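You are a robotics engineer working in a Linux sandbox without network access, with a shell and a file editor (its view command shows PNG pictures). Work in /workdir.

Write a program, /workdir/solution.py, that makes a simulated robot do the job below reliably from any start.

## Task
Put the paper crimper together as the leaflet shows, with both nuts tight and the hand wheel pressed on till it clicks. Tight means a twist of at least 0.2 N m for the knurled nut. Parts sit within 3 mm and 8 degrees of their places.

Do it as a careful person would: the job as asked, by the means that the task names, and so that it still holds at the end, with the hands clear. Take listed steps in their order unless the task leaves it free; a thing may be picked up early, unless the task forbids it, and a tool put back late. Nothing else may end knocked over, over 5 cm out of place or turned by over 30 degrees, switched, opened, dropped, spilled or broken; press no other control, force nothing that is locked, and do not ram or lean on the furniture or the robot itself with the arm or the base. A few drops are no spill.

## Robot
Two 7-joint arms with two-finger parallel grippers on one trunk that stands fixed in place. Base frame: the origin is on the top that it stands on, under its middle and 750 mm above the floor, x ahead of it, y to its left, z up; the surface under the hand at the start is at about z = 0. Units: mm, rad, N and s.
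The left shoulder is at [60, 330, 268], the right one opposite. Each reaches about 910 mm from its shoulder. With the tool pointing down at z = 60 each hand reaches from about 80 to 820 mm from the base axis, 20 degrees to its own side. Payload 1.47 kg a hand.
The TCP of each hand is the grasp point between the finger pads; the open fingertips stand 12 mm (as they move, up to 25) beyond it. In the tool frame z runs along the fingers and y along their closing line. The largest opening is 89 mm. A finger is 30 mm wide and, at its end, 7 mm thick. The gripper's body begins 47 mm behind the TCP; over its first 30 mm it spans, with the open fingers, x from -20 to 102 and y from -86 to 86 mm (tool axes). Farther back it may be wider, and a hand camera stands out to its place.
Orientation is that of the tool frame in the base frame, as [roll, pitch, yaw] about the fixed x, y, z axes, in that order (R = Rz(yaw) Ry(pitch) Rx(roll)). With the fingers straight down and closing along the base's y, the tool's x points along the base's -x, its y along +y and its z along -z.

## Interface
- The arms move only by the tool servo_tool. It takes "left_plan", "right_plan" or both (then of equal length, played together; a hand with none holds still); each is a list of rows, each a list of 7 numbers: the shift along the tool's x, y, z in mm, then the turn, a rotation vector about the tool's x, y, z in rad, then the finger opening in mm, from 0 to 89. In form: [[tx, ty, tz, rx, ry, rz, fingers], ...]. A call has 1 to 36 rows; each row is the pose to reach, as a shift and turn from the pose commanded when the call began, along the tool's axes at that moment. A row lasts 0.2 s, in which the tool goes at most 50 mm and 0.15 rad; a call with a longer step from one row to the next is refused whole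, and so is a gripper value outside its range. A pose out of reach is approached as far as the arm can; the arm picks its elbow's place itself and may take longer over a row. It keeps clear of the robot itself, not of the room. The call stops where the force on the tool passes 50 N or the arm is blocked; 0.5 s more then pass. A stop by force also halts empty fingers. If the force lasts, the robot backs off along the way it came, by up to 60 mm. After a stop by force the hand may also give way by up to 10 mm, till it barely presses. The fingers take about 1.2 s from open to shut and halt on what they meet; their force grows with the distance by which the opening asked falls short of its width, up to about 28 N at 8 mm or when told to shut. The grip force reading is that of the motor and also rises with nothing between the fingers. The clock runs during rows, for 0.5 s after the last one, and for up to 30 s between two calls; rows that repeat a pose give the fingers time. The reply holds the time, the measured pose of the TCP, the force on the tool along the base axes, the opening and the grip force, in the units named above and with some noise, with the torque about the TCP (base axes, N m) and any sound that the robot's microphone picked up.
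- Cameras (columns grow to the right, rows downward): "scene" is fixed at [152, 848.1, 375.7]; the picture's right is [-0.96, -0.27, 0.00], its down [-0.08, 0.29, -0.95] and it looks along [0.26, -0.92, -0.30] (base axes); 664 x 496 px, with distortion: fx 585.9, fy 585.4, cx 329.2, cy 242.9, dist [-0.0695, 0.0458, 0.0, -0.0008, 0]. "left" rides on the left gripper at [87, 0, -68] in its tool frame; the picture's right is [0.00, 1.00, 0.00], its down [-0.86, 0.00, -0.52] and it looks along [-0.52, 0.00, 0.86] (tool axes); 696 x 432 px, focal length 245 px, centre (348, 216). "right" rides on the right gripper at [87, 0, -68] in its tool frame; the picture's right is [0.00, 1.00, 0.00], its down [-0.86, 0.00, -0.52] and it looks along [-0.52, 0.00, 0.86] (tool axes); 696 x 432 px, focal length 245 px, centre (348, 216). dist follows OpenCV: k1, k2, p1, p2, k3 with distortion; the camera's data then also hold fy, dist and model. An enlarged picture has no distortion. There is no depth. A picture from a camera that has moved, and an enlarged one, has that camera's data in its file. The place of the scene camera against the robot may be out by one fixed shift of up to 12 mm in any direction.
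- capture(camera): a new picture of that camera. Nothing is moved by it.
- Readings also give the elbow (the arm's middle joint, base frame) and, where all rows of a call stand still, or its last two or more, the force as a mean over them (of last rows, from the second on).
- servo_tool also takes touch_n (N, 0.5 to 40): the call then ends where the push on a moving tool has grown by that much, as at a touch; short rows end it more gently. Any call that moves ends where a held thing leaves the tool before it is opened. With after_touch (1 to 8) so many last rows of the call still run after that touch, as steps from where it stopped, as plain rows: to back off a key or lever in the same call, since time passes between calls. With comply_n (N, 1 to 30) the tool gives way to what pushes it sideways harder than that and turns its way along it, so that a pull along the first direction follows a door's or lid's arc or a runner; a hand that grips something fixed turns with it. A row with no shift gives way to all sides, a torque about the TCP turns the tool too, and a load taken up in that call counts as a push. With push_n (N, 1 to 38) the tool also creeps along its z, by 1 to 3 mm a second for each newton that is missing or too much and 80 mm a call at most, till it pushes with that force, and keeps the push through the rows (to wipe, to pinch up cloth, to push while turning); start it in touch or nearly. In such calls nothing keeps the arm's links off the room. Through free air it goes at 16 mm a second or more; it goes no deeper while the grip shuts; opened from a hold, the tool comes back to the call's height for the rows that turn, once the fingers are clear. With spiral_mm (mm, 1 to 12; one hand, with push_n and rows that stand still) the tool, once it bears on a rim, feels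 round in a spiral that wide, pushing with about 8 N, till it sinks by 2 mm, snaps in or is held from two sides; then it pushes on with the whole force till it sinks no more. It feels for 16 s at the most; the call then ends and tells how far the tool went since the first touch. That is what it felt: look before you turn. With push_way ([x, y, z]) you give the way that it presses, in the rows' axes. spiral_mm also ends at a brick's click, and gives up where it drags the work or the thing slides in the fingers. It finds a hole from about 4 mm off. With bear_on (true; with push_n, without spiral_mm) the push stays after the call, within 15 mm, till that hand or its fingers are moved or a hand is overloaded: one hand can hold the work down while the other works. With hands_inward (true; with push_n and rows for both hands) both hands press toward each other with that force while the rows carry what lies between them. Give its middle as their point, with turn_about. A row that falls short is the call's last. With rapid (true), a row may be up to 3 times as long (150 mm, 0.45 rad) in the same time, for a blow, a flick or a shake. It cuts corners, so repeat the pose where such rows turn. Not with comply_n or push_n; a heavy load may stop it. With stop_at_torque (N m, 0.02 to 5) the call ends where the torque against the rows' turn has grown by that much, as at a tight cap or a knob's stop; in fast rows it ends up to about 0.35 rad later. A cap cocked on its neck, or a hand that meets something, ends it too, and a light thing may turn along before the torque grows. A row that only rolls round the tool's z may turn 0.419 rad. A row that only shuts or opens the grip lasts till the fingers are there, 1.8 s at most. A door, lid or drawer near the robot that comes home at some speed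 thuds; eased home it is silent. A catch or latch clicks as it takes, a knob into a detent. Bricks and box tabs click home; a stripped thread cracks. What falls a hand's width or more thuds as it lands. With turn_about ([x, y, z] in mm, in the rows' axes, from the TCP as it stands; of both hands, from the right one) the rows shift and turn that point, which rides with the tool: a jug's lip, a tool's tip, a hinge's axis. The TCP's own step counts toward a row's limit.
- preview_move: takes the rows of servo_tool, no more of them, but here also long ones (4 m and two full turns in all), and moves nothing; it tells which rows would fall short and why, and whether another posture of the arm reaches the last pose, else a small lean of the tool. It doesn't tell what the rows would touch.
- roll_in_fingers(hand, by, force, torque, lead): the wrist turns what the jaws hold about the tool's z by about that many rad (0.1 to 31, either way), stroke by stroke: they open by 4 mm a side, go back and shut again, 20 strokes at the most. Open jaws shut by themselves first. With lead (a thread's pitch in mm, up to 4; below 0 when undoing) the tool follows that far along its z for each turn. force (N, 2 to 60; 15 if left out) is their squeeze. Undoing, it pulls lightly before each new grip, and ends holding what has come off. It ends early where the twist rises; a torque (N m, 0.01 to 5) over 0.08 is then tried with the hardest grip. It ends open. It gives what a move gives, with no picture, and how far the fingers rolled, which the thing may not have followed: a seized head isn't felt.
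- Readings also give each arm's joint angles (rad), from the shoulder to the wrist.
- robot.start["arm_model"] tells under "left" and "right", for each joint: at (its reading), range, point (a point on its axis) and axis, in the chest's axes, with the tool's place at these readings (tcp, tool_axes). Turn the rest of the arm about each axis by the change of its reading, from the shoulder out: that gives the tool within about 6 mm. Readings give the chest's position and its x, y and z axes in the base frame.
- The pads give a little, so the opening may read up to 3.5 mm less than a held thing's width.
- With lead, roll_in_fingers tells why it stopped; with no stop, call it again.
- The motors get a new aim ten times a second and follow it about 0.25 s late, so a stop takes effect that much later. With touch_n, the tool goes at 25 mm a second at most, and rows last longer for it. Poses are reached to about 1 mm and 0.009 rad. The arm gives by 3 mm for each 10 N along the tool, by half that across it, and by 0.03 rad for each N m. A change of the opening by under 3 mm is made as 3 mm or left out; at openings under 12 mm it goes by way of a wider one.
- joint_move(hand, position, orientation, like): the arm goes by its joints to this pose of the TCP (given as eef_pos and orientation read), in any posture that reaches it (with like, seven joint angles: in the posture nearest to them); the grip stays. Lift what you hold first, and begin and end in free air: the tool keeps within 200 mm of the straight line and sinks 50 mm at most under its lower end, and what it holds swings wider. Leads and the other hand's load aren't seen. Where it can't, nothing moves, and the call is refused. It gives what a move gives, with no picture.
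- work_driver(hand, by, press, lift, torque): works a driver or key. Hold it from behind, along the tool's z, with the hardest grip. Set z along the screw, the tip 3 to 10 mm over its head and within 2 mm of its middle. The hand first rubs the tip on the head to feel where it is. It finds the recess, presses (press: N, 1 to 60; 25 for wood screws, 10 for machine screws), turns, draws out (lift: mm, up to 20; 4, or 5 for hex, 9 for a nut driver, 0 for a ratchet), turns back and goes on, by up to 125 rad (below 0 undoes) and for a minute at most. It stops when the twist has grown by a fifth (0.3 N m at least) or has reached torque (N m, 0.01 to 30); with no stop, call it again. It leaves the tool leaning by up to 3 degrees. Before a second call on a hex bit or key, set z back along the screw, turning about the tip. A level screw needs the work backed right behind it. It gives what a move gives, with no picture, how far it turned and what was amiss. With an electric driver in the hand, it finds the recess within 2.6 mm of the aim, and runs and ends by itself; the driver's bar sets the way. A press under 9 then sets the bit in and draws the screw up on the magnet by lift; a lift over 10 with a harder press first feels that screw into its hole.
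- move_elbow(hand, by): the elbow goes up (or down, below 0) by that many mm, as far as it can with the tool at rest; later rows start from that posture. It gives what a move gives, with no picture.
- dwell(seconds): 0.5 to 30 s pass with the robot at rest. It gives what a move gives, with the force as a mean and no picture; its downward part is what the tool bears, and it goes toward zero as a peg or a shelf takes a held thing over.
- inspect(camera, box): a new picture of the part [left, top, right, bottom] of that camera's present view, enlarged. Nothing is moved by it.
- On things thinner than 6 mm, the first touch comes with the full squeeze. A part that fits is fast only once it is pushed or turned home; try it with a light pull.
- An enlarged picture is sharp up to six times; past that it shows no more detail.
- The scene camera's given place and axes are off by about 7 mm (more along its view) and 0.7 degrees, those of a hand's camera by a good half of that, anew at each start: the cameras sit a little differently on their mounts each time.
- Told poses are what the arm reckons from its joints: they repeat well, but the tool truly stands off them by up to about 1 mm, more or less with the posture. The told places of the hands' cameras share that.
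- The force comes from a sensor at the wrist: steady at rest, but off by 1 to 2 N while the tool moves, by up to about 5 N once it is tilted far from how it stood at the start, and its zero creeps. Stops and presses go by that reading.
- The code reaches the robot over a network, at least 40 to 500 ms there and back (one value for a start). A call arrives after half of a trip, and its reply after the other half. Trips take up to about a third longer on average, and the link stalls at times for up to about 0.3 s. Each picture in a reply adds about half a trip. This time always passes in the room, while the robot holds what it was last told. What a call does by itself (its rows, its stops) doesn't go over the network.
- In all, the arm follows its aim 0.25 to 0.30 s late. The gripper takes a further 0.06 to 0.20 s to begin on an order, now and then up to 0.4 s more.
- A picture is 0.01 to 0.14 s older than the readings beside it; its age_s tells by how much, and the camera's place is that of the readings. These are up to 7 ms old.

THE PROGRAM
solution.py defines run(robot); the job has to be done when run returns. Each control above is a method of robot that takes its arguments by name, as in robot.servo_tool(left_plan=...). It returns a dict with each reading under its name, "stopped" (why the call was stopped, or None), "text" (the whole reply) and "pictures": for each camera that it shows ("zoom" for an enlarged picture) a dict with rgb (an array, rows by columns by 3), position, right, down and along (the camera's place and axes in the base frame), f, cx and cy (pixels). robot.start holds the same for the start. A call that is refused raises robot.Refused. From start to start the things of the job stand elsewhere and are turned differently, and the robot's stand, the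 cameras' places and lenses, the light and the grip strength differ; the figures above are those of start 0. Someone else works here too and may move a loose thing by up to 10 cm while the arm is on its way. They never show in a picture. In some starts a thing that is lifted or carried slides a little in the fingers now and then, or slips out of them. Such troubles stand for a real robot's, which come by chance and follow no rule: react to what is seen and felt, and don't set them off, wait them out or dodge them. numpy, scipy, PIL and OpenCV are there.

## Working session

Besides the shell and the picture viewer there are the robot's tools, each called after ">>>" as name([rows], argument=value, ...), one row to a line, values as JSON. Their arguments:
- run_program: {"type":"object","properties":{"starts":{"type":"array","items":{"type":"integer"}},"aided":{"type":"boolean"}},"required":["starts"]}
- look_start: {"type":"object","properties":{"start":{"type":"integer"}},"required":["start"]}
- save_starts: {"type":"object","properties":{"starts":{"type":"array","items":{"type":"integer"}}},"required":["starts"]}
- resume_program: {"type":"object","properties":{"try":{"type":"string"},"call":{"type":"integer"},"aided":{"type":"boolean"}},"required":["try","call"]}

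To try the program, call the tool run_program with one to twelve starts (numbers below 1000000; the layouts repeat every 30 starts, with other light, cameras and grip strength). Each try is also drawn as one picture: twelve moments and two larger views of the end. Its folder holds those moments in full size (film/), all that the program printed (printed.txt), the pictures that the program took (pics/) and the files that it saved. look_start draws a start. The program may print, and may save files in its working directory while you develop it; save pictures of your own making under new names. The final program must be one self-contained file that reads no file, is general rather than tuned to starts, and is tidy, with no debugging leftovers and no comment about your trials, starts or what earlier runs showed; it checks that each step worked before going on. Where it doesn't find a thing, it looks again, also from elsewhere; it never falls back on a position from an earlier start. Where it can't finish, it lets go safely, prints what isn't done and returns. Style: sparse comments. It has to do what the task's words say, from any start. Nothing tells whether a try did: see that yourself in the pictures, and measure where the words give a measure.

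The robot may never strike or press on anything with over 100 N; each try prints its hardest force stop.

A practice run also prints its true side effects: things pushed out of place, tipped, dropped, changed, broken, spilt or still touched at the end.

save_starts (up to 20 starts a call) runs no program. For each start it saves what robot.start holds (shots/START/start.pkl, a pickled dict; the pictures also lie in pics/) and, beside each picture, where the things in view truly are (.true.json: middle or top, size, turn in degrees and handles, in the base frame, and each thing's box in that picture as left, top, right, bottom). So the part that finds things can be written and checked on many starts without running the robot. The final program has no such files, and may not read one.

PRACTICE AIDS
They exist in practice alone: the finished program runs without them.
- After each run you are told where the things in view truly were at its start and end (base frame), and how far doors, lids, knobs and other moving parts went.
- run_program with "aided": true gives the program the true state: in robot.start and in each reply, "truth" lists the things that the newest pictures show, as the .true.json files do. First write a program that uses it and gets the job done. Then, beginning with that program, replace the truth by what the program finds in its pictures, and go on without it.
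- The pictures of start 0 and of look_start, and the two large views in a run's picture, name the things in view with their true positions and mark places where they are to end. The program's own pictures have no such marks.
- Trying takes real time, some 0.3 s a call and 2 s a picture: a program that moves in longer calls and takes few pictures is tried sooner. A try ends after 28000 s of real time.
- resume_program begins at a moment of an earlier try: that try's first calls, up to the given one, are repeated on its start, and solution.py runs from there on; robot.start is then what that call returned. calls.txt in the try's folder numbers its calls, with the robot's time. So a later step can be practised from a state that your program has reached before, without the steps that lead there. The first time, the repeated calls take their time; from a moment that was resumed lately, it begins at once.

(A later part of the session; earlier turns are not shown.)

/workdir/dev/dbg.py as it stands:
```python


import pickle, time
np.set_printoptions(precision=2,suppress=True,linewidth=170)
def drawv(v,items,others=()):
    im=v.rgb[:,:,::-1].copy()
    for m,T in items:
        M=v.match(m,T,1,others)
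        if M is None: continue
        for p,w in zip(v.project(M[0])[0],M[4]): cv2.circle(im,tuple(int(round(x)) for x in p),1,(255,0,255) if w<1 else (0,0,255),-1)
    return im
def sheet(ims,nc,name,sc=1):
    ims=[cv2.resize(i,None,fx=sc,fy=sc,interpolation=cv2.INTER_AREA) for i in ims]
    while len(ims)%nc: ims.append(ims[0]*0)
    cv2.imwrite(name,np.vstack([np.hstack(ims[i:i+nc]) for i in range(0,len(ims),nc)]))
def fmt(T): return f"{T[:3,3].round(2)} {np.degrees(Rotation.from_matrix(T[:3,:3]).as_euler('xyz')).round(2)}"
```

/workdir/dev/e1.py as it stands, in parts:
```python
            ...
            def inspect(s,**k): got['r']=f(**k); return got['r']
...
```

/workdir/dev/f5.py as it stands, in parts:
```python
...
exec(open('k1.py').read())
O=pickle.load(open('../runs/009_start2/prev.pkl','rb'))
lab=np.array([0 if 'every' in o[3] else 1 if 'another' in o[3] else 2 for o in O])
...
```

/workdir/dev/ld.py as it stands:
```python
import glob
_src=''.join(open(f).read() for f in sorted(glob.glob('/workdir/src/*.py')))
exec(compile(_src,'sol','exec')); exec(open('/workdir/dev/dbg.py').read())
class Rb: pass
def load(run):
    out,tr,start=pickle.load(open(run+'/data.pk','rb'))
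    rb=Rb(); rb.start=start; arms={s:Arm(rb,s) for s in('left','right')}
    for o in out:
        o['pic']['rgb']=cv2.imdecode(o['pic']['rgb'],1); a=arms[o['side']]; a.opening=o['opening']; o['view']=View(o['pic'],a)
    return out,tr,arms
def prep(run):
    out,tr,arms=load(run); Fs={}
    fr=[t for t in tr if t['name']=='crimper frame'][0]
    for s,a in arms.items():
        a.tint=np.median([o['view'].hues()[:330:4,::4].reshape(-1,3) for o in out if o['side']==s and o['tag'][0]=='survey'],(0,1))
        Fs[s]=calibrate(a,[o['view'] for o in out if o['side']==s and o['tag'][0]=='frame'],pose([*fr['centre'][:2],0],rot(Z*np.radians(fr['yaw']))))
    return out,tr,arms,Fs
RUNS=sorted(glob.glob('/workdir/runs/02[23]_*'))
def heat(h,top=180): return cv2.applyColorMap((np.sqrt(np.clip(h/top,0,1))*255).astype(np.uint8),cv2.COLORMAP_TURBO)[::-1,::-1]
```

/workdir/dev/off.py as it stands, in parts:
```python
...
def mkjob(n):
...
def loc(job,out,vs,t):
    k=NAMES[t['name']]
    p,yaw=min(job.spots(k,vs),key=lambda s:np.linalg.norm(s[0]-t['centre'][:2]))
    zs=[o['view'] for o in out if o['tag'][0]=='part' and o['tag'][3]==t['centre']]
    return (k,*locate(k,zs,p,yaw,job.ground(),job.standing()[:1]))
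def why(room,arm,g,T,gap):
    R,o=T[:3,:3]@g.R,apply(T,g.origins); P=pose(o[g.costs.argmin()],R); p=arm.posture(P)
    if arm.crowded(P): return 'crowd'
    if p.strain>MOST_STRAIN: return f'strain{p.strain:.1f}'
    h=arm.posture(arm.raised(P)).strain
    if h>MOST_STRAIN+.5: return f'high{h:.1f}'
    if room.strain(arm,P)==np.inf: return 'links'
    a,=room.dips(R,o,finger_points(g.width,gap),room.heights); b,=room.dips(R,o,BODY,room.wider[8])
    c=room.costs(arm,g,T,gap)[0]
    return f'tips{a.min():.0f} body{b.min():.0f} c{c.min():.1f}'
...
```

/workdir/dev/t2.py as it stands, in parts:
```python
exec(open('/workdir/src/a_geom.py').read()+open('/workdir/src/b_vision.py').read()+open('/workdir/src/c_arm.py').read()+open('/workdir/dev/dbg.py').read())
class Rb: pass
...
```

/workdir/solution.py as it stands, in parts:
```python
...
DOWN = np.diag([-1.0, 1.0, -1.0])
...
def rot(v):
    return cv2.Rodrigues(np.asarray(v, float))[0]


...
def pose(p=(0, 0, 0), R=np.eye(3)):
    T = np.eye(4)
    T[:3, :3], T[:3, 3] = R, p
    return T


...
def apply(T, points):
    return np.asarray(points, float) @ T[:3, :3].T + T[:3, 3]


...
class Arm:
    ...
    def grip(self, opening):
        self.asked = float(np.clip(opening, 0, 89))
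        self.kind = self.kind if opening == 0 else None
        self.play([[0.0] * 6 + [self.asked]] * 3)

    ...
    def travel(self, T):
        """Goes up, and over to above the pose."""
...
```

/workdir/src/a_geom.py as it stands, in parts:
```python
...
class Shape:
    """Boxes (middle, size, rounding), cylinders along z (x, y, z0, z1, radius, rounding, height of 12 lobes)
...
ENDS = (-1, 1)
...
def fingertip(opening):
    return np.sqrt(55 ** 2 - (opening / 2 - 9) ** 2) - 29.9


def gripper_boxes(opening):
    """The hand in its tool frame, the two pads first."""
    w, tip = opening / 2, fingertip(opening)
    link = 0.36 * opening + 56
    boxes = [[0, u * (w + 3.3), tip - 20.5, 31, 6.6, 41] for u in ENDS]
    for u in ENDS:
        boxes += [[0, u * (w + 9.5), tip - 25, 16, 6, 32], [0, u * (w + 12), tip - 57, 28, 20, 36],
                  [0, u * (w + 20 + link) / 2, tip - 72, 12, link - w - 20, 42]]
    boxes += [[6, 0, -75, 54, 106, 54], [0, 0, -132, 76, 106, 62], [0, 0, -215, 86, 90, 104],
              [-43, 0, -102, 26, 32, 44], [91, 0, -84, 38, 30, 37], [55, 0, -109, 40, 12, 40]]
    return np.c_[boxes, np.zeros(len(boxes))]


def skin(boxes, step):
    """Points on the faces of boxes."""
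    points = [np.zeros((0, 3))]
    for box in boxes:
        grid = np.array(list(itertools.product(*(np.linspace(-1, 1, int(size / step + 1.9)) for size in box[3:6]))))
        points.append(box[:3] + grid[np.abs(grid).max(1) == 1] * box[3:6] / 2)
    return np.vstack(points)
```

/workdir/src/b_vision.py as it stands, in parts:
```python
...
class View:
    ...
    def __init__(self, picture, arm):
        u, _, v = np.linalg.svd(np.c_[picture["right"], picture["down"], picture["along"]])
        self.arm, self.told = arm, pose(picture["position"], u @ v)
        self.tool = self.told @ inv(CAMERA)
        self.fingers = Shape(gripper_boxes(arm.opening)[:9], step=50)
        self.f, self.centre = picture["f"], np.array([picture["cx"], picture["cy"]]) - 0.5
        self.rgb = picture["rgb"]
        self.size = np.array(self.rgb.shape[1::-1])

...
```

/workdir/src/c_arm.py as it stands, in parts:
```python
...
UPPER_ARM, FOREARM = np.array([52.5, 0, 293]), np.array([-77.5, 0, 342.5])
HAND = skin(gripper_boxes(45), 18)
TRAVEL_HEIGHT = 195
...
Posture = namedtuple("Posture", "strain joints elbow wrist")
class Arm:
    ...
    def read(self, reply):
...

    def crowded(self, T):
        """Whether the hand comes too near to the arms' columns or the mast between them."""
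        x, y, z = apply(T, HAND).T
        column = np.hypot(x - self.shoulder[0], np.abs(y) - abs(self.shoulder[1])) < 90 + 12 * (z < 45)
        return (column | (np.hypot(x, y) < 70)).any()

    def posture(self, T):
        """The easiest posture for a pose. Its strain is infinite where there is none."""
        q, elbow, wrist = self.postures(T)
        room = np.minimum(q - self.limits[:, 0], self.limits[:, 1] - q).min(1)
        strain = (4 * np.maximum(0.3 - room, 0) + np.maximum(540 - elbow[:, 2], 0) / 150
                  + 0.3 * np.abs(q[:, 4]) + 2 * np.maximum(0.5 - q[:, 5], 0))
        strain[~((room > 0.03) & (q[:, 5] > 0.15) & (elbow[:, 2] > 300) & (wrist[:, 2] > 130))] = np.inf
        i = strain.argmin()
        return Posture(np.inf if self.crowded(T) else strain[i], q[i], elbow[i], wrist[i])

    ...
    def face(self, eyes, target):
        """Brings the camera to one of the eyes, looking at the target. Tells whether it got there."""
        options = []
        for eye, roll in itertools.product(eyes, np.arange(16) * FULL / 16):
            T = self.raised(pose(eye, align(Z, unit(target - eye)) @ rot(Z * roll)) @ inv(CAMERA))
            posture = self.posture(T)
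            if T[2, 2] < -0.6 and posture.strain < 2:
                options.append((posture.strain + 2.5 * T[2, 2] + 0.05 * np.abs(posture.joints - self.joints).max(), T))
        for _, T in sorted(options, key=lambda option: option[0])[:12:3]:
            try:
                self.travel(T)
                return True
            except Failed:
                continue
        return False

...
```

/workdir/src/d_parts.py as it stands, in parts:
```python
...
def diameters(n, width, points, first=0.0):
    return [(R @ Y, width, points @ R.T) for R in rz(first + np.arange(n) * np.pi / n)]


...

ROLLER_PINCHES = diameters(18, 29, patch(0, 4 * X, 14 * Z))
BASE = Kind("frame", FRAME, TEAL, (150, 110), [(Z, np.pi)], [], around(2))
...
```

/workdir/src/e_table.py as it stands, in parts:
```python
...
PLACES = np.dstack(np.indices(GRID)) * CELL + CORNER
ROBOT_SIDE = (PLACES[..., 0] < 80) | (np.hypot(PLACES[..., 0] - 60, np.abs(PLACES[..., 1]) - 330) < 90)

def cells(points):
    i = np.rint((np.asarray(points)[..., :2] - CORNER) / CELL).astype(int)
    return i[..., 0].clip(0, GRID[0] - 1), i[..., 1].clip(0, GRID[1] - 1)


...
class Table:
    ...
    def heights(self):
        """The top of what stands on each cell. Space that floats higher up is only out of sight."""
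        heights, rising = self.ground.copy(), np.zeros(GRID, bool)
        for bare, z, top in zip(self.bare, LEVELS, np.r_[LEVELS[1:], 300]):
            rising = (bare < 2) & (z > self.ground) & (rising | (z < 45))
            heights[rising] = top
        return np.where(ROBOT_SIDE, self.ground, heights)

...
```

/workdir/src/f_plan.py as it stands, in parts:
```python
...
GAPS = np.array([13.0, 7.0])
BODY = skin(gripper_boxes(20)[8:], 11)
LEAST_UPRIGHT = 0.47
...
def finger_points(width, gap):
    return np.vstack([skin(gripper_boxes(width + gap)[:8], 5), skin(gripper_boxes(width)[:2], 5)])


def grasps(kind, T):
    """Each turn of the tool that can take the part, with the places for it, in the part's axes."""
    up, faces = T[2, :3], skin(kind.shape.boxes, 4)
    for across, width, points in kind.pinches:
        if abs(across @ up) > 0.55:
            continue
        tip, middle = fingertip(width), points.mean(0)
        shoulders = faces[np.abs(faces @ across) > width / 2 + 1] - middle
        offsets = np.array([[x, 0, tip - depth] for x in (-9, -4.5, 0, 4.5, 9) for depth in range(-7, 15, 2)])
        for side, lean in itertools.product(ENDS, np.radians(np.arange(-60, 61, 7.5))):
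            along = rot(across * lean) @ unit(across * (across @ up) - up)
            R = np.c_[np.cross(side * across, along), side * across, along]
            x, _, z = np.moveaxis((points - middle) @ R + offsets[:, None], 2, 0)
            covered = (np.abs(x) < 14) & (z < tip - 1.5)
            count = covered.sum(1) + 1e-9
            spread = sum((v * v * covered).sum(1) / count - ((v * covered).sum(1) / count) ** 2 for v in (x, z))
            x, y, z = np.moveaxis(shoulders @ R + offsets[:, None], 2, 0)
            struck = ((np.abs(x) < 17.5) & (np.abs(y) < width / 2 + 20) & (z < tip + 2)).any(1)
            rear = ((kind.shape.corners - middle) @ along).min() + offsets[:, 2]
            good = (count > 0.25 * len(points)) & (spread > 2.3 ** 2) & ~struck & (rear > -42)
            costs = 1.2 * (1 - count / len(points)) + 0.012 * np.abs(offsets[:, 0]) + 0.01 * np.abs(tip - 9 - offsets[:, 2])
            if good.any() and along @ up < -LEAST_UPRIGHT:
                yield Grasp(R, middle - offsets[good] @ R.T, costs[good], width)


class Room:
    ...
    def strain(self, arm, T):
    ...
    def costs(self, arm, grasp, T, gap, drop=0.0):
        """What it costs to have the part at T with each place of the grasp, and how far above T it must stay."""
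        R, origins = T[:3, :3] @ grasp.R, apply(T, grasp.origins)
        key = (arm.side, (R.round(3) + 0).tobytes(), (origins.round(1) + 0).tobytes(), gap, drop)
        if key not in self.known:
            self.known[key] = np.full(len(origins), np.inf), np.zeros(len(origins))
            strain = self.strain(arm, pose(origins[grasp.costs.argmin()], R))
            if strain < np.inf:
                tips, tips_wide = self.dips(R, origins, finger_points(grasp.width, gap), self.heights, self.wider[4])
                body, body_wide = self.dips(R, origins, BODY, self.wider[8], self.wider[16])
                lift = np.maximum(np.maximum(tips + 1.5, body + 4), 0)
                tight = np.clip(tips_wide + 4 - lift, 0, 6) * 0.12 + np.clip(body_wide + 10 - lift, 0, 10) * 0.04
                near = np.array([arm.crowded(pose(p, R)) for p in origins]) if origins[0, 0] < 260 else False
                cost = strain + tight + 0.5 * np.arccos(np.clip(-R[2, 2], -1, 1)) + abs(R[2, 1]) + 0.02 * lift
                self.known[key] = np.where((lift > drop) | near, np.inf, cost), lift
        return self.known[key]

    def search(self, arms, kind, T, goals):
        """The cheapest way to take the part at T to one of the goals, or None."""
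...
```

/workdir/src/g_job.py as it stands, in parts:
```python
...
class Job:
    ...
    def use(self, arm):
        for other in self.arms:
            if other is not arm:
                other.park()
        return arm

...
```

>>> run_program(starts=[2])

```text
start 2: the program crashed; ended at 9 s after 4 calls; force stops 0; side effects: none; picture: runs/024_start2/film.png
truly, at the start (base frame, mm): crimper frame middle [225.0, -3.0, 70.0], turned 98.0 degrees; bearing block middle [335.0, -212.0, 22.0], turned 141.0 degrees; pressure block middle [292.0, -144.0, 22.0], turned -64.0 degrees; bearing block middle [358.0, -419.0, 22.0], turned 160.0 degrees; pressure block middle [285.0, -375.0, 22.0], turned -149.0 degrees; drive roller middle [184.0, 304.0, 23.0], turned 179.0 degrees; top roller middle [274.0, 313.0, 23.0], turned 179.0 degrees; bridge plate middle [189.0, -227.0, 23.0], turned 160.0 degrees; knurled nut middle [186.0, -371.0, 19.0], turned -8.0 degrees; knurled nut middle [189.0, -420.0, 19.0], turned 166.0 degrees; hand wheel middle [293.0, 190.0, 22.0], turned -19.0 degrees; glue nozzle middle [480.0, -345.0, 169.0], turned to 120.0 degrees (shut 0.0, open 120.0); glue bottle collar middle [480.0, -345.0, 150.0], turned -128.0 degrees; wide three-petal cone middle [432.0, 96.0, 18.0], its own corners [[397.0, 130.0, 16.0], [405.0, 57.0, 9.0], [423.0, 57.0, 30.0], [458.0, 102.0, 3.0]], 49% lying open; leaflet middle [668.0, 180.0, 133.0], turned -90.0 degrees; narrow three-petal cone middle [429.0, 14.0, 27.0], its own corners [[403.0, 43.0, 2.0], [417.0, -24.0, 2.0], [454.0, -14.0, 2.0], [460.0, 41.0, 1.0]], 67% lying open
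truly, at the end (base frame, mm): crimper frame middle [225.0, -3.0, 70.0], turned 98.0 degrees; bearing block middle [335.0, -212.0, 22.0], turned 141.0 degrees; pressure block middle [292.0, -144.0, 22.0], turned -64.0 degrees; bearing block middle [358.0, -419.0, 22.0], turned 160.0 degrees; pressure block middle [285.0, -375.0, 22.0], turned -149.0 degrees; drive roller middle [184.0, 304.0, 23.0], turned 179.0 degrees; top roller middle [274.0, 313.0, 23.0], turned 179.0 degrees; bridge plate middle [189.0, -227.0, 23.0], turned 160.0 degrees; knurled nut middle [186.0, -371.0, 19.0], turned -8.0 degrees; knurled nut middle [189.0, -420.0, 19.0], turned 166.0 degrees; hand wheel middle [293.0, 190.0, 22.0], turned -19.0 degrees; glue nozzle middle [480.0, -345.0, 169.0], turned to 120.0 degrees (shut 0.0, open 120.0); glue bottle collar middle [480.0, -345.0, 150.0], turned -128.0 degrees; paper calyx middle [239.0, 501.0, 17.0], its own corners [[217.0, 522.0, 0.0], [212.0, 487.0, 0.0], [244.0, 472.0, 0.0], [252.0, 528.0, 0.0]], 100% lying open; glue bottle middle [480.0, -345.0, 78.0], turned -128.0 degrees; parts board middle [227.0, 279.0, 10.0], turned -91.0 degrees
truly, parts that move: glue nozzle turns from 0 (shut) to 120 (open) degrees: 120 at the start, 120 to 120 on the way, 120 at the end
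Traceback (most recent call last):
  File "solution.py", line 1381, in run
    p=robot.inspect(camera='scene',box=[int(u-200),max(0,int(v-150)),int(u+200),max(0,int(v-150))+300])['pictures']['zoom']
      ~~~~~~~~~~~~~^^^^^^^^^^^^^^^^^^^^^^^^^^^^^^^^^^^^^^^^^^^^^^^^^^^^^^^^^^^^^^^^^^^^^^^^^^^^^^^^^^^^
Refused: -201 is not a number from 0 to 664
```

```bash
cd /workdir; cat > dev/g1.py <<'E'
import pickle
def run(robot):
    L=Arm(robot,'left'); out=[]; c=robot.start['pictures']['scene']; print(c['position'],c['along'])
    a=np.array(c['along']); yaw0=np.arctan2(a[1],a[0]); p=np.array(c['position'])+a*560; p[2]=230; print(p)
    for yaw in (yaw0, yaw0-np.pi/2):
        L.travel(pose(p,rot(Z*yaw)@DOWN))
        for op in (20,36,52,89) if yaw==yaw0 else (36,):
            L.grip(op); robot.dwell(seconds=.5)
            q=np.array([c['right'],c['down'],c['along']])@(apply(L.T,[0,0,-80])-c['position'])
            u,v=c['f']*q[:2]/q[2]+[c['cx'],c['cy']]; u=int(np.clip(u,170,490)); v=int(np.clip(v,130,360))
            pic=robot.inspect(camera='scene',box=[u-170,v-127,u+170,v+127])['pictures']['zoom']
            out.append((L.T,L.opening,pic))
    pickle.dump(out,open('prof.pk','wb'))
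E
cat src/*.py dev/g1.py > solution.py
```

```text
(no output)
```

>>> run_program(starts=[0], aided=true)

```text
start 0: the program ran to its end; ended at 24 s after 17 calls; force stops 0; side effects: none; picture: runs/025_start0/film.png
truly, at the start (base frame, mm): crimper frame middle [259.0, -33.0, 70.0], turned -172.0 degrees; bearing block middle [284.0, -110.0, 13.0], turned -12.0 degrees; pressure block middle [285.0, -253.0, 22.0], turned -172.0 degrees; bearing block middle [303.0, -317.0, 22.0], turned -120.0 degrees; pressure block middle [214.0, -420.0, 22.0], turned -132.0 degrees; drive roller middle [193.0, 291.0, 23.0], turned 178.0 degrees; top roller middle [283.0, 299.0, 23.0], turned 178.0 degrees; bridge plate middle [188.0, -277.0, 23.0], turned -97.0 degrees; knurled nut middle [417.0, -299.0, 10.0], turned -124.0 degrees; knurled nut middle [326.0, -225.0, 19.0], turned -115.0 degrees; hand wheel middle [315.0, 158.0, 22.0], turned 60.0 degrees; glue nozzle middle [480.0, -345.0, 169.0], turned to 120.0 degrees (shut 0.0, open 120.0); glue bottle collar middle [480.0, -345.0, 150.0], turned -128.0 degrees; wide three-petal cone middle [432.0, 96.0, 18.0], its own corners [[397.0, 130.0, 16.0], [405.0, 57.0, 9.0], [423.0, 57.0, 30.0], [458.0, 102.0, 3.0]], 49% lying open; narrow three-petal cone middle [429.0, 14.0, 27.0], its own corners [[403.0, 43.0, 2.0], [417.0, -24.0, 2.0], [454.0, -14.0, 2.0], [460.0, 41.0, 1.0]], 67% lying open; glue bottle middle [480.0, -345.0, 78.0], turned -128.0 degrees
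truly, at the end (base frame, mm): crimper frame middle [259.0, -33.0, 70.0], turned -172.0 degrees; bearing block middle [284.0, -110.0, 13.0], turned -12.0 degrees; pressure block middle [285.0, -253.0, 22.0], turned -172.0 degrees; bearing block middle [303.0, -317.0, 22.0], turned -120.0 degrees; pressure block middle [214.0, -420.0, 22.0], turned -132.0 degrees; drive roller middle [193.0, 291.0, 23.0], turned 178.0 degrees; top roller middle [283.0, 299.0, 23.0], turned 178.0 degrees; bridge plate middle [188.0, -277.0, 23.0], turned -97.0 degrees; knurled nut middle [417.0, -299.0, 10.0], turned -124.0 degrees; knurled nut middle [326.0, -225.0, 19.0], turned -115.0 degrees; hand wheel middle [315.0, 158.0, 22.0], turned 60.0 degrees; glue nozzle middle [480.0, -345.0, 169.0], turned to 120.0 degrees (shut 0.0, open 120.0); glue bottle collar middle [480.0, -345.0, 150.0], turned -128.0 degrees; parts board middle [235.0, 266.0, 10.0], turned -92.0 degrees; glue bottle middle [480.0, -345.0, 78.0], turned -128.0 degrees; wide three-petal cone middle [432.0, 96.0, 18.0], its own corners [[397.0, 130.0, 16.0], [405.0, 57.0, 9.0], [423.0, 57.0, 30.0], [458.0, 102.0, 3.0]], 49% lying open
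truly, parts that move: glue nozzle turns from 0 (shut) to 120 (open) degrees: 120 at the start, 120 to 120 on the way, 120 at the end
[152.  848.1 375.7] [ 0.2597 -0.9174 -0.3016]
[297.432 334.356 230.   ]
```

```bash
cd /workdir; cat > /tmp/p.py <<'E'
exec(open('/workdir/dev/ld.py').read())
out=pickle.load(open('runs/025_start0/prof.pk','rb')); ims=[]
for n,(T,op,p) in enumerate(out):
    # rectify onto the tool's y-z plane (x-z for the last), 3 px per mm
    A=np.array([p['right'],p['down'],p['along']]); K=np.array([[p['f'],0,p['cx']],[0,p['f'],p['cy']],[0,0,1]])
    e=T[:3,1] if n<4 else T[:3,0]
    H=K@A@np.c_[e/3,T[:3,2]/3,T[:3,3]-p['position']-e*110-T[:3,2]*170]
    im=cv2.warpPerspective(p['rgb'][:,:,::-1].copy(),H,(660,630),flags=cv2.INTER_CUBIC|cv2.WARP_INVERSE_MAP)
    im=(255*(im/255.)**.55).astype(np.uint8)
    i=1 if n<4 else 0
    for b in gripper_boxes(op):
        cv2.rectangle(im,(int((b[i]-b[3+i]/2+110)*3),int((b[2]-b[5]/2+170)*3)),(int((b[i]+b[3+i]/2+110)*3),int((b[2]+b[5]/2+170)*3)),(0,0,255),1)
    ims.append(im); print(op)
sheet(ims[:4],2,'/tmp/p.png')
E
python /tmp/p.py
```

```text
20.4
35.5
51.6
88.3
36.0
```

View /tmp/p.png

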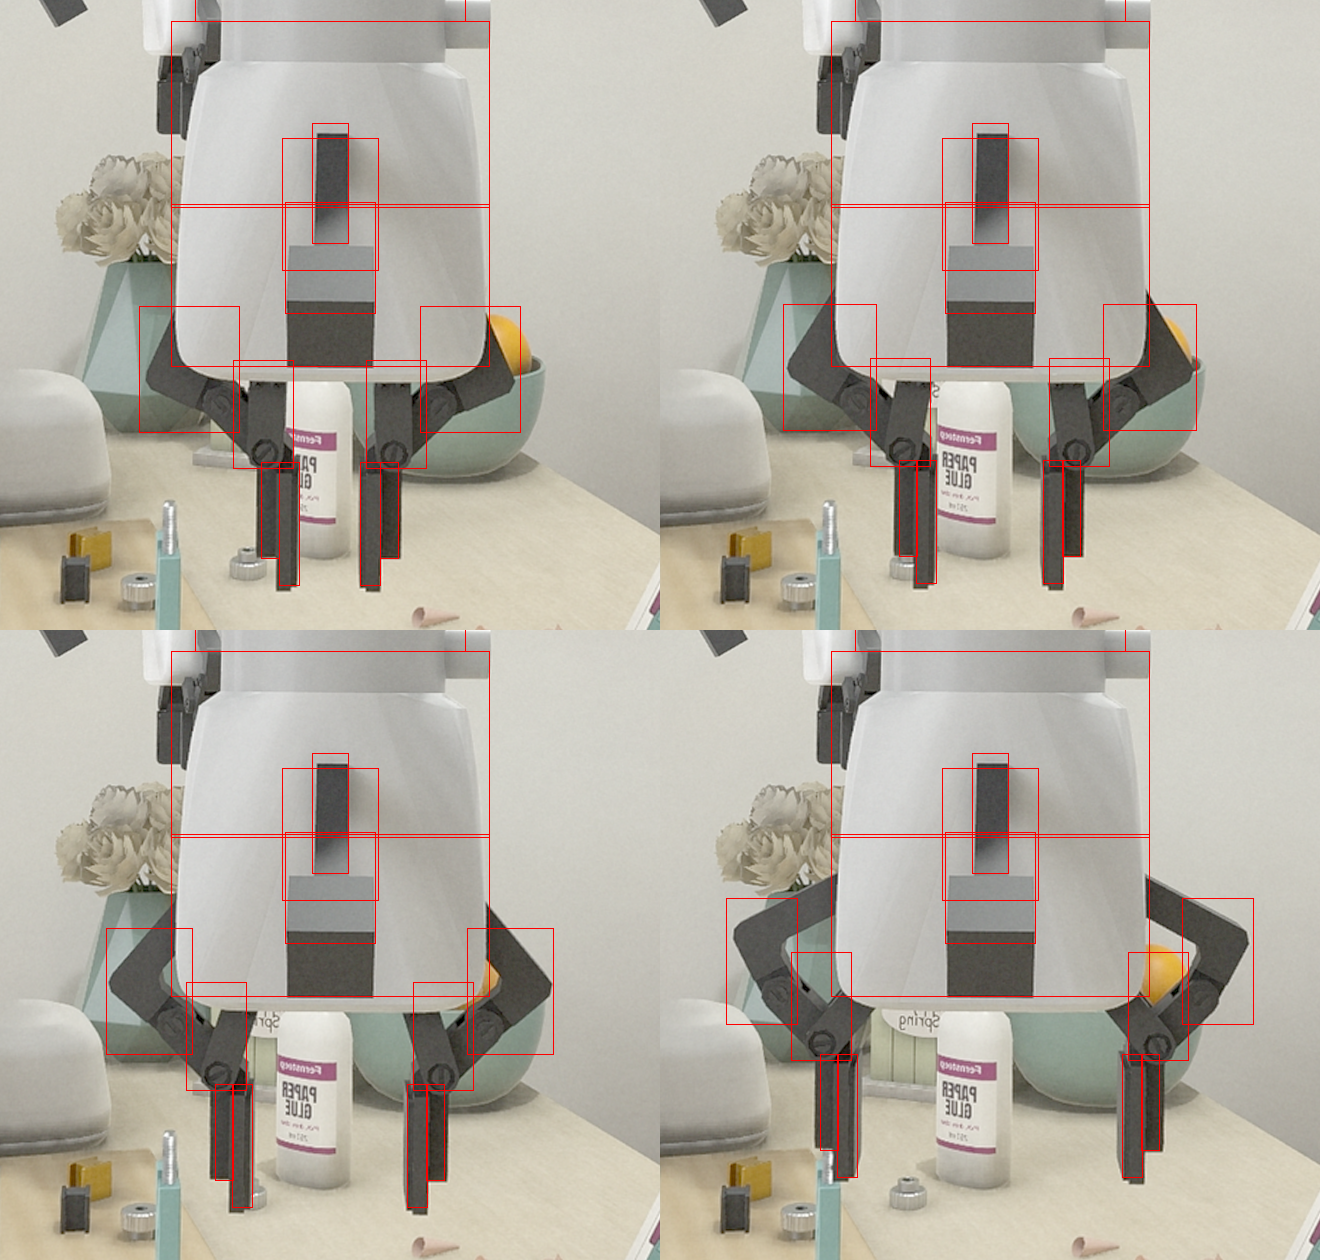

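```bash
cd /workdir; export OMP_NUM_THREADS=1; python - <<'E'
import re
s=open('src/a_geom.py').read()
a=s.index('def gripper_boxes'); b=s.index('def skin')
s=s[:a]+'''def finger_boxes(opening):
    """The fingers and their links in the tool frame, the two pads first."""
    w, tip, knuckle = opening / 2, fingertip(opening), 56 - 0.14 * opening
    pieces = [(31, 0, 6.6, 0, 41), (16, 6.5, 12.5, 9, 41), (28, 2, 21, 39, 75),
              (12, 20, 33, 45, 93), (12, 32, 42, 54, 93), (12, 41, knuckle, 63, 93)]
    return np.array([[0, u * (w + (y0 + y1) / 2), tip - (z0 + z1) / 2, width, y1 - y0, z1 - z0, 0]
                     for width, y0, y1, z0, z1 in pieces for u in ENDS])


BODY_BOXES = np.array([[6, 0, -75, 54, 104, 54, 0], [0, 0, -132, 76, 96, 62, 0], [0, 0, -215, 86, 90, 104, 0],
                       [-43, 0, -102, 26, 32, 44, 0], [91, 0, -84, 38, 30, 37, 0], [55, 0, -109, 40, 12, 40, 0]], float)


'''+s[b:]
open('src/a_geom.py','w').write(s)
s=open('src/b_vision.py').read()
s=s.replace("Shape(gripper_boxes(arm.opening)[:9], step=50)","Shape([*finger_boxes(arm.opening), BODY_BOXES[0]], step=50)")
open('src/b_vision.py','w').write(s)
s=open('src/c_arm.py').read()
s=s.replace("HAND = skin(gripper_boxes(45), 18)","HAND = skin([*finger_boxes(38), *BODY_BOXES], 18)")
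open('src/c_arm.py','w').write(s)
s=open('src/f_plan.py').read()
s=s.replace("skin(gripper_boxes(20)[8:], 11)","skin(BODY_BOXES, 11)").replace("skin(gripper_boxes(width + gap)[:8], 5), skin(gripper_boxes(width)[:2], 5)","skin(finger_boxes(width + gap), 5), skin(finger_boxes(width)[:2], 5)")
open('src/f_plan.py','w').write(s)
E
cat > /tmp/p.py <<'E'
exec(open('/workdir/dev/ld.py').read())
import re,collections
out=pickle.load(open('runs/009_start2/prev.pkl','rb'))
rb=Rb(); rb.start=pickle.load(open('shots/2/start.pkl','rb')); A=Arm(rb,'right')
print(collections.Counter(re.sub(r'[-\d.]+','#',o[3]) for o in out).most_common(8))
import matplotlib; matplotlib.use('Agg'); import matplotlib.pyplot as plt
f,ax=plt.subplots(1,2,figsize=(14,7))
A.crowded=lambda T:False
for p,R,op,x,_ in out:
    T=pose(p,R); H=apply(T,skin([*finger_boxes(op),*BODY_BOXES],8)); d=np.hypot(H[:,0]-60,H[:,1]+330); i=d.argmin()
    st=A.posture(T).strain; ok='short' not in x; body='body' in x; other='no clear' not in x
    c='g' if ok else ('b' if other else 'r')
    if st<1.45: ax[0].plot(d[i],H[i,2],'o' if body or ok else 'x',c=c)
    ax[1].plot(d[i],min(st,4),'o' if body or ok else 'x',c=c)
ax[0].set_xlim(50,130); ax[1].set_xlim(50,170); ax[0].grid(); ax[1].grid(); plt.tight_layout(); plt.savefig('/tmp/p.png',dpi=80)
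E
python /tmp/p.py
```

```text
[('every row is in reach', 518), ("right hand would fall short: row # (row #: the arm would meet the robot's body; short by # mm and # rad; no clear posture reaches the last pose from here; it does with the tool turned by [#, #, #] rad about the base axes)", 61), ("right hand would fall short: row # (row #: the arm would meet the robot's body; short by # mm and # rad; no clear posture reaches the last pose from here)", 30), ('right hand would fall short: row # (row #: joint #, # at its end (# is at the shoulder); short by # mm and # rad; no clear posture reaches the last pose from here; it does with the tool turned by [#, #, #] rad about the base axes)', 29), ('right hand would fall short: row # (row #: joint #, # at its end (# is at the shoulder); short by # mm and # rad; another posture of the arm reaches the last pose)', 23), ("right hand would fall short: row # (row #: the arm would meet the robot's body; short by # mm and # rad; another posture of the arm reaches the last pose)", 17), ('right hand would fall short: row # (row #: joint #, # at its end (# is at the shoulder); short by # mm and # rad; no clear posture reaches the last pose from here)', 11), ('right hand would fall short: row # (row #: joint # at its end (# is at the shoulder); short by # mm and # rad; another posture of the arm reaches the last pose)', 7)]Traceback (most recent call last):
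  File "/tmp/p.py", line 6, in <module>
    import matplotlib; matplotlib.use('Agg'); import matplotlib.pyplot as plt
    ^^^^^^^^^^^^^^^^^
ModuleNotFoundError: No module named 'matplotlib'
```

```bash
cd /workdir; export OMP_NUM_THREADS=1; cat > /tmp/p.py <<'E'
exec(open('/workdir/dev/ld.py').read())
out=pickle.load(open('runs/009_start2/prev.pkl','rb'))
rb=Rb(); rb.start=pickle.load(open('shots/2/start.pkl','rb')); A=Arm(rb,'right')
im=np.full((500,1300,3),255,np.uint8)
for d in range(50,131,10): cv2.line(im,((d-50)*8,0),((d-50)*8,500),(200,200,200)); cv2.putText(im,str(d),((d-50)*8,495),0,.4,(0,0,0))
for d in range(50,171,10): cv2.line(im,(680+(d-50)*5,0),(680+(d-50)*5,500),(200,200,200)); cv2.putText(im,str(d),(680+(d-50)*5,495),0,.4,(0,0,0))
for z in range(0,450,50): cv2.putText(im,str(z),(0,480-z),0,.4,(0,0,0))
A.crowded=lambda T:False
for p,R,op,x,_ in out:
    T=pose(p,R); H=apply(T,skin([*finger_boxes(op),*BODY_BOXES],8)); d=np.hypot(H[:,0]-60,H[:,1]+330); i=d.argmin()
    st=A.posture(T).strain; ok='short' not in x; body='body' in x; other='no clear' not in x
    c=(0,160,0) if ok else ((255,0,0) if other else (0,0,255))
    if st<1.45 and d[i]<130: cv2.circle(im,(int((d[i]-50)*8),int(480-H[i,2])),4,c,-1 if body or ok else 1)
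    if d[i]>50: cv2.circle(im,(680+int((d[i]-50)*5),int(480-min(st,4)*110)),3,c,-1 if body or ok else 1)
cv2.imwrite('/tmp/p.png',im)
E
python /tmp/p.py
```

```text
(no output)
```

View /tmp/p.png

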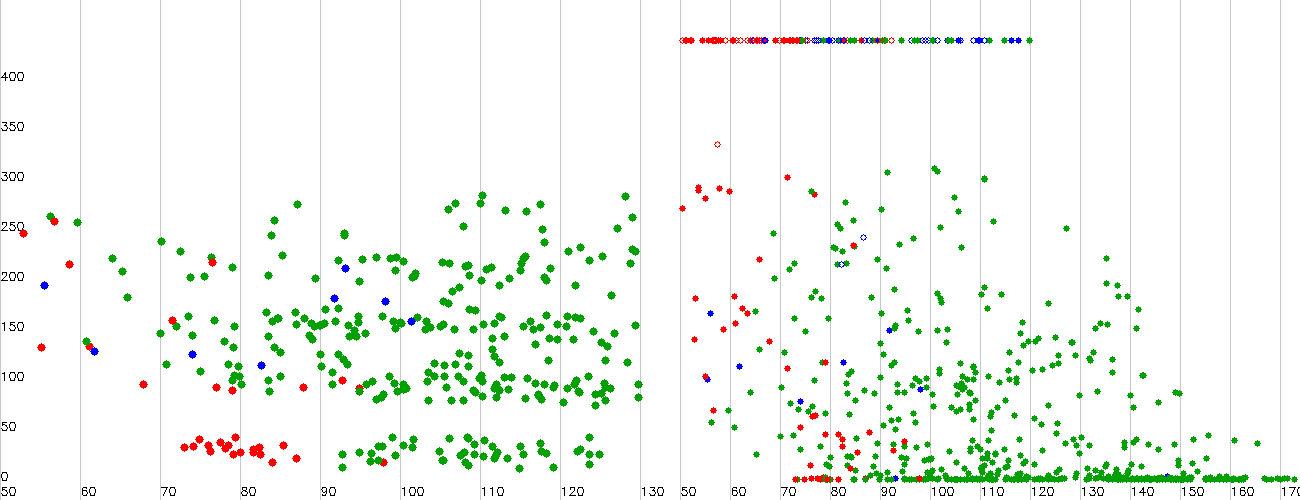

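```bash
cd /workdir; export OMP_NUM_THREADS=1; cat > dev/sub.py <<'E'
def sub(f,*pairs):
    f='/workdir/src/'+[x for x in __import__('os').listdir('/workdir/src') if x.startswith(f)][0]; s=open(f).read()
    for a,b in zip(pairs[::2],pairs[1::2]):
        assert s.count(a)==1,(s.count(a),a); s=s.replace(a,b)
    open(f,'w').write(s)
def span(f,a,b,new):
    f='/workdir/src/'+[x for x in __import__('os').listdir('/workdir/src') if x.startswith(f)][0]; s=open(f).read()
    assert s.count(a)==1,(s.count(a),a); i=s.index(a); j=s.index(b,i+1) if b else len(s)
    open(f,'w').write(s[:i]+new+s[j:])
E
python - <<'E'
exec(open('dev/sub.py').read())
span('c','    def crowded(self','    def posture(self','''    def crowding(self, R, origins):
        """For each place of the tool, what it costs to be that near to the arms' columns or the mast between them."""
        x, y, z = np.moveaxis(HAND @ R.T + np.reshape(origins, (-1, 1, 3)), 2, 0)
        column = np.hypot(x - self.shoulder[0], np.abs(y) - abs(self.shoulder[1])) - 85 - 6 * (z < 45)
        room = np.minimum(column, np.hypot(x, y) - 70).min(1)
        return np.where(room > 0, 0.1 * np.maximum(12 - room, 0), np.inf)

''')
sub('c',"return Posture(np.inf if self.crowded(T) else strain[i], q[i], elbow[i], wrist[i])","return Posture(strain[i], q[i], elbow[i], wrist[i])",
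"if T[2, 2] < -0.6 and posture.strain < 2:","if T[2, 2] < -0.6 and posture.strain < 2 and self.crowding(T[:3, :3], T[:3, 3]) == 0:")
sub('f','''                near = np.array([arm.crowded(pose(p, R)) for p in origins]) if origins[0, 0] < 260 else False
                cost = strain + tight + 0.5 * np.arccos(np.clip(-R[2, 2], -1, 1)) + abs(R[2, 1]) + 0.02 * lift
                self.known[key] = np.where((lift > drop) | near, np.inf, cost), lift
''','''                cost = strain + tight + 0.5 * np.arccos(np.clip(-R[2, 2], -1, 1)) + abs(R[2, 1]) + 0.02 * lift
                if origins[0, 0] < 280:
                    cost += arm.crowding(R, origins)
                self.known[key] = np.where(lift > drop, np.inf, cost), lift
''',"for x in (-9, -4.5, 0, 4.5, 9) for","for x in (-12, -9, -4.5, 0, 4.5, 9, 12) for",
"costs = 1.2 * (1 - count / len(points)) + 0.012 * np.abs(offsets[:, 0]) + 0.01 * np.abs(tip - 9 - offsets[:, 2])",
"costs = (0.8 * (1 - count / len(points)) + 5 / np.sqrt(spread + 1) - 0.5\n                     + 0.003 * offsets[:, 0] ** 2 + 0.01 * np.abs(tip - 9 - offsets[:, 2]))")
sub('e',"(PLACES[..., 0] < 80) |","(PLACES[..., 0] < 120) |","rising = (bare < 2) & (z","rising = (bare < 1 + (z < 100)) & (z")
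sub('d',"diameters(18, 29,","diameters(36, 29,")
E
sed -i "s/if arm.crowded(P): return 'crowd'/if arm.crowding(R,o).min()==np.inf: return 'crowd'/" dev/off.py
(python /tmp/c.py 0 2 > /tmp/c0.txt 2>&1 &  python /tmp/c.py 1 2 > /tmp/c1.txt 2>&1; wait); cat /tmp/c0.txt /tmp/c1.txt | grep -E "end|NONE|dri|at\[|bri|Err"
```

```text
30 end -1 0.9
  dri [193.0, 291.0] t90 s0.59 | r c4.2 w29 g7 15>5 drop0 2.8s
  pre [214.0, -420.0] t0 s0.74 NONE
  bri [188.0, -277.0] t0 s0.75 | l c1.6 w14 g13 15>15 drop0 0.3s
  knu [417.0, -299.0] t180 s0.58 | r c6.5 w26 g13 0>0 at[ 400. -156.   10.] 4.1s | r c5.5 w26 g13 0>0 at[ 400. -156.   10.] 3.6s | r c5.5 w26 g13 0>0 at[ 400. -156.   10.] 3.7s | r c5.5 w26 g13 0>0 at[ 400. -156.   10.] 3.8s
31 end -1 0.9
  bea [388.0, -380.0] t90 s0.75 | r c4.9 w26 g13 8>7 at[ 424. -236.   10.] 1.4s | r c4.3 w26 g13 8>8 at[ 424. -236.   10.] 1.9s | r c4.3 w26 g13 8>8 at[ 424. -236.   10.] 1.8s | r c4.3 w26 g13 8>8 at[ 424. -236.   10.] 1.9s
  dri [201.0, 311.0] t90 s0.64 | r c3.7 w29 g13 15>5 drop0 2.9s
  bri [192.0, -234.0] t0 s0.80 | l c0.6 w14 g13 0>0 drop0 0.3s
35 end 1 1.4
  bea [391.0, -381.0] t90 s0.69 | r c5.0 w26 g13 0>0 at[ 342. -312.   19.] 1.2s | r c2.9 w26 g13 30>60 at[ 342. -312.   22.] 1.9s | r c2.6 w20 g13 0>0 drop48 0.7s
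  dri [208.0, 297.0] t90 s0.74 | r c2.6 w29 g13 10>0 drop0 2.9s
  pre [199.0, -327.0] t0 s0.79 | r c1.9 w26 g13 30>30 at[ 342. -310.   22.] 1.2s | r c1.2 w20 g13 8>7 drop4 0.6s
  bri [240.0, -215.0] t0 s0.75 | l c0.6 w14 g13 0>0 drop0 0.3s
40 end -1 0.9
  bea [380.0, -309.0] t90 s0.63 | r c3.3 w26 g13 0>0 at[ 396. -106.   13.] 1.0s | r c3.0 w20 g13 30>60 drop0 0.3s
  dri [184.0, 315.0] t90 s0.68 | l c5.4 w29 g7 54>53 at[366. 233.  15.] 4.9s | l c0.8 w29 g13 5>5 drop0 2.5s
  bri [182.0, -207.0] t0 s0.74 | l c0.5 w14 g13 0>0 drop0 0.3s
43 end -1 0.9
  bea [391.0, -209.0] t90 s0.61 | r c3.7 w26 g7 30>60 at[ 332. -248.   22.] 2.4s | r c2.3 w20 g13 15>15 drop25 1.2s
  dri [201.0, 316.0] t90 s0.71 | l c3.6 w29 g13 21>7 drop0 2.4s
  pre [210.0, -431.0] t0 s0.63 NONE
  pre [354.0, -116.0] t90 s0.58 | r c4.1 w26 g13 8>8 at[ 336. -162.   19.] 1.9s | r c2.8 w26 g13 30>60 at[ 328. -254.   22.] 2.2s | r c1.2 w20 g13 8>7 drop4 0.6s
  bri [190.0, -184.0] t0 s0.60 | l c0.4 w14 g13 0>0 drop0 0.3s
50 end 1 1.1
  dri [204.0, 314.0] t90 s0.67 | r c3.2 w29 g13 10>0 drop0 2.9s
  pre [242.0, -431.0] t0 s0.74 NONE
  bri [240.0, -215.0] t0 s0.77 | l c0.6 w14 g13 0>0 drop0 0.3s
37 end -1 1.1
  dri [211.0, 300.0] t90 s0.60 | r c2.4 w29 g13 10>0 drop0 2.5s
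  pre [321.0, -114.0] t90 s0.81 | r c4.2 w26 g13 8>8 at[ 320. -210.   19.] 2.7s | r c2.5 w26 g13 30>60 at[ 320. -210.   22.] 1.6s | r c1.2 w20 g13 0>0 drop5 0.6s
  bri [188.0, -124.0] t15 s0.81 | r c0.6 w14 g13 15>0 drop0 0.4s
  knu [387.0, -398.0] t90 s0.61 | r c3.1 w26 g13 0>0 at[ 318. -230.   22.] 1.2s | r c2.4 w26 g13 30>60 drop0 0.5s
34 end 1 1.4
  bea [381.0, -276.0] t90 s0.69 | r c4.5 w26 g13 8>7 at[ 420. -254.   10.] 2.2s | r c3.7 w26 g13 38>52 at[ 258. -300.   22.] 2.3s | r c2.8 w20 g13 23>23 drop24 1.0s
  dri [204.0, 316.0] t90 s0.69 | r c3.3 w29 g13 12>7 drop1 2.8s
  bri [343.0, -148.0] t0 s0.73 | r c0.3 w14 g13 0>0 drop0 0.3s
36 end 1 0.9
  bea [384.0, -375.0] t90 s0.64 | r c4.7 w26 g13 0>0 at[ 342. -196.   19.] 1.4s | r c3.1 w26 g13 30>60 at[ 342. -196.   22.] 2.1s | r c2.5 w20 g13 0>0 drop48 1.0s
  dri [210.0, 314.0] t90 s0.69 | r c2.6 w29 g13 10>0 drop0 2.7s
  bri [240.0, -215.0] t0 s0.76 | l c0.6 w14 g13 0>0 drop0 0.3s
41 end 1 1.0
  bea [388.0, -382.0] t90 s0.66 | r c4.8 w26 g13 0>0 at[ 334. -168.   19.] 1.4s | r c3.5 w26 g13 30>60 at[ 334. -168.   22.] 2.3s | r c2.4 w20 g13 15>15 drop26 0.8s
  dri [199.0, 304.0] t90 s0.73 | r c3.7 w29 g13 12>8 drop0 2.9s
  bri [209.0, -209.0] t0 s0.78 | l c0.6 w14 g13 0>0 drop0 0.3s
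48 end -1 0.9
  bea [264.0, -116.0] t90 s0.71 NONE
  bea [391.0, -420.0] t90 s0.81 | r c2.7 w20 g13 8>8 at[ 338. -246.   22.] 0.5s | r c3.1 w20 g13 30>60 drop11 0.2s
  dri [210.0, 304.0] t90 s0.71 | r c2.3 w29 g13 10>0 drop0 2.4s
  bri [183.0, -347.0] t0 s0.77 | r c2.3 w32 g13 38>38 drop0 0.3s
  knu [295.0, -126.0] t53 s0.58 NONE
52 end -1 0.8
  bea [391.0, -413.0] t90 s0.74 | r c4.6 w26 g13 15>15 at[ 278. -238.   19.] 1.7s | r c3.4 w26 g13 38>52 at[ 278. -238.   22.] 2.8s | r c2.8 w20 g13 15>15 drop26 1.2s
  dri [193.0, 317.0] t90 s0.70 | l c4.2 w29 g13 30>22 at[378. 241.  15.] 5.2s | l c0.7 w29 g13 5>5 drop0 1.8s
  bri [253.0, -129.0] t12 s0.70 | r c0.6 w14 g13 12>3 drop0 0.4s
```

```bash
cd /workdir; export OMP_NUM_THREADS=1; cat > /tmp/d.py <<'E'
exec(open('/workdir/dev/off.py').read())
ims=[]
def crop(h,T,r=60):
    i,j=cells(T[:3,3]); im=heat(np.pad(h,r)[i:i+2*r,j:j+2*r]); return cv2.resize(im,None,fx=3,fy=3,interpolation=cv2.INTER_NEAREST)
for n,name,i,sel in ((40,'drive roller',0,lambda R:abs(R[1,2])<.1 and R[0,2]<-.1 and R[1,0]>0),(30,'pressure block',1,lambda R:R[1,2]<-.2),(50,'pressure block',1,lambda R:R[1,2]<-.2),(30,'knurled nut',0,None)):
    job,out,tr,vs=mkjob(n)
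    t=[t for t in tr if t['name']==name][i]
    k,T,s=loc(job,out,vs,t); print(n,fmt(T)); 
    room=job.room((k.shape,T)); ims+=[crop(job.room().heights,T),crop(room.heights,T)]
    for g in grasps(k,T):
        R=T[:3,:3]@g.R
        if sel and sel(R) and R[2,2]<-.7: print('  w',g.width,'z',R[:,2].round(2),'x',R[:,0].round(2),why(room,job.arms[int(T[1,3]<0)],g,T,7))
sheet(ims,4,'/tmp/h.png')
E
python /tmp/d.py
```

```text
40 [185.08 327.07  23.38] [90.91 90.    0.  ]
  w 29 z [-0.5   0.01 -0.87] x [0.02 1.   0.  ] tips17 body2 cinf
  w 29 z [-0.42  0.01 -0.91] x [0.02 1.   0.  ] tips9 body-9 cinf
  w 29 z [-0.34  0.01 -0.94] x [ 0.02  1.   -0.  ] crowd
  w 29 z [-0.26  0.   -0.97] x [0.02 1.   0.  ] crowd
  w 29 z [-0.17  0.   -0.98] x [0.02 1.   0.  ] crowd
30 [ 213.94 -420.71   21.82] [ 0.   -0.   48.47]
  w 19.6 z [ 0.53 -0.47 -0.71] x [ 0.53 -0.47  0.71] crowd
  w 19.6 z [ 0.46 -0.4  -0.79] x [ 0.59 -0.53  0.61] crowd
  w 19.6 z [ 0.37 -0.33 -0.87] x [ 0.65 -0.57  0.5 ] crowd
  w 19.6 z [ 0.29 -0.25 -0.92] x [ 0.69 -0.61  0.38] crowd
  w 19.6 z [ 0.53 -0.47 -0.71] x [-0.53  0.47 -0.71] crowd
  w 19.6 z [ 0.46 -0.4  -0.79] x [-0.59  0.53 -0.61] crowd
  w 19.6 z [ 0.37 -0.33 -0.87] x [-0.65  0.57 -0.5 ] crowd
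  w 19.6 z [ 0.29 -0.25 -0.92] x [-0.69  0.61 -0.38] crowd
  w 26 z [-0.25 -0.29 -0.92] x [ 0.61  0.69 -0.38] tips27 body-18 cinf
  w 26 z [-0.33 -0.37 -0.87] x [ 0.57  0.65 -0.5 ] tips26 body-3 cinf
  w 26 z [-0.4  -0.46 -0.79] x [ 0.53  0.59 -0.61] tips23 body15 cinf
  w 26 z [-0.47 -0.53 -0.71] x [ 0.47  0.53 -0.71] tips25 body33 cinf
  w 26 z [-0.25 -0.29 -0.92] x [-0.61 -0.69  0.38] tips27 body4 cinf
  w 26 z [-0.33 -0.37 -0.87] x [-0.57 -0.65  0.5 ] tips26 body-30 cinf
  w 26 z [-0.4  -0.46 -0.79] x [-0.53 -0.59  0.61] tips23 body-30 cinf
  w 26 z [-0.47 -0.53 -0.71] x [-0.47 -0.53  0.71] tips25 body-30 cinf
50 [ 241.75 -431.62   21.55] [  0.    -0.   119.47]
  w 19.6 z [-0.44 -0.25 -0.87] x [ 0.75  0.43 -0.5 ] tips90 body36 cinf
  w 19.6 z [-0.53 -0.3  -0.79] x [ 0.69  0.39 -0.61] tips77 body15 cinf
  w 19.6 z [-0.62 -0.35 -0.71] x [ 0.62  0.35 -0.71] tips73 body29 cinf
  w 19.6 z [-0.44 -0.25 -0.87] x [-0.75 -0.43  0.5 ] tips90 body82 cinf
  w 19.6 z [-0.53 -0.3  -0.79] x [-0.69 -0.39  0.61] tips77 body45 cinf
  w 19.6 z [-0.62 -0.35 -0.71] x [-0.62 -0.35  0.71] tips73 body60 cinf
  w 26 z [ 0.13 -0.23 -0.97] x [-0.48  0.84 -0.26] straininf
  w 26 z [ 0.19 -0.33 -0.92] x [-0.45  0.8  -0.38] crowd
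  w 26 z [ 0.25 -0.44 -0.87] x [-0.43  0.75 -0.5 ] crowd
  w 26 z [ 0.3  -0.53 -0.79] x [-0.39  0.69 -0.61] crowd
  w 26 z [ 0.35 -0.62 -0.71] x [-0.35  0.62 -0.71] crowd
  w 26 z [ 0.13 -0.23 -0.97] x [ 0.48 -0.84  0.26] straininf
  w 26 z [ 0.19 -0.33 -0.92] x [ 0.45 -0.8   0.38] crowd
  w 26 z [ 0.25 -0.44 -0.87] x [ 0.43 -0.75  0.5 ] crowd
  w 26 z [ 0.3  -0.53 -0.79] x [ 0.39 -0.69  0.61] crowd
  w 26 z [ 0.35 -0.62 -0.71] x [ 0.35 -0.62  0.71] crowd
30 [ 417.38 -299.41    9.1 ] [180.     0.    91.97]<sys>:0: UserWarning: Gimbal lock detected. Setting third angle to zero since it is not possible to uniquely determine all angles.
```

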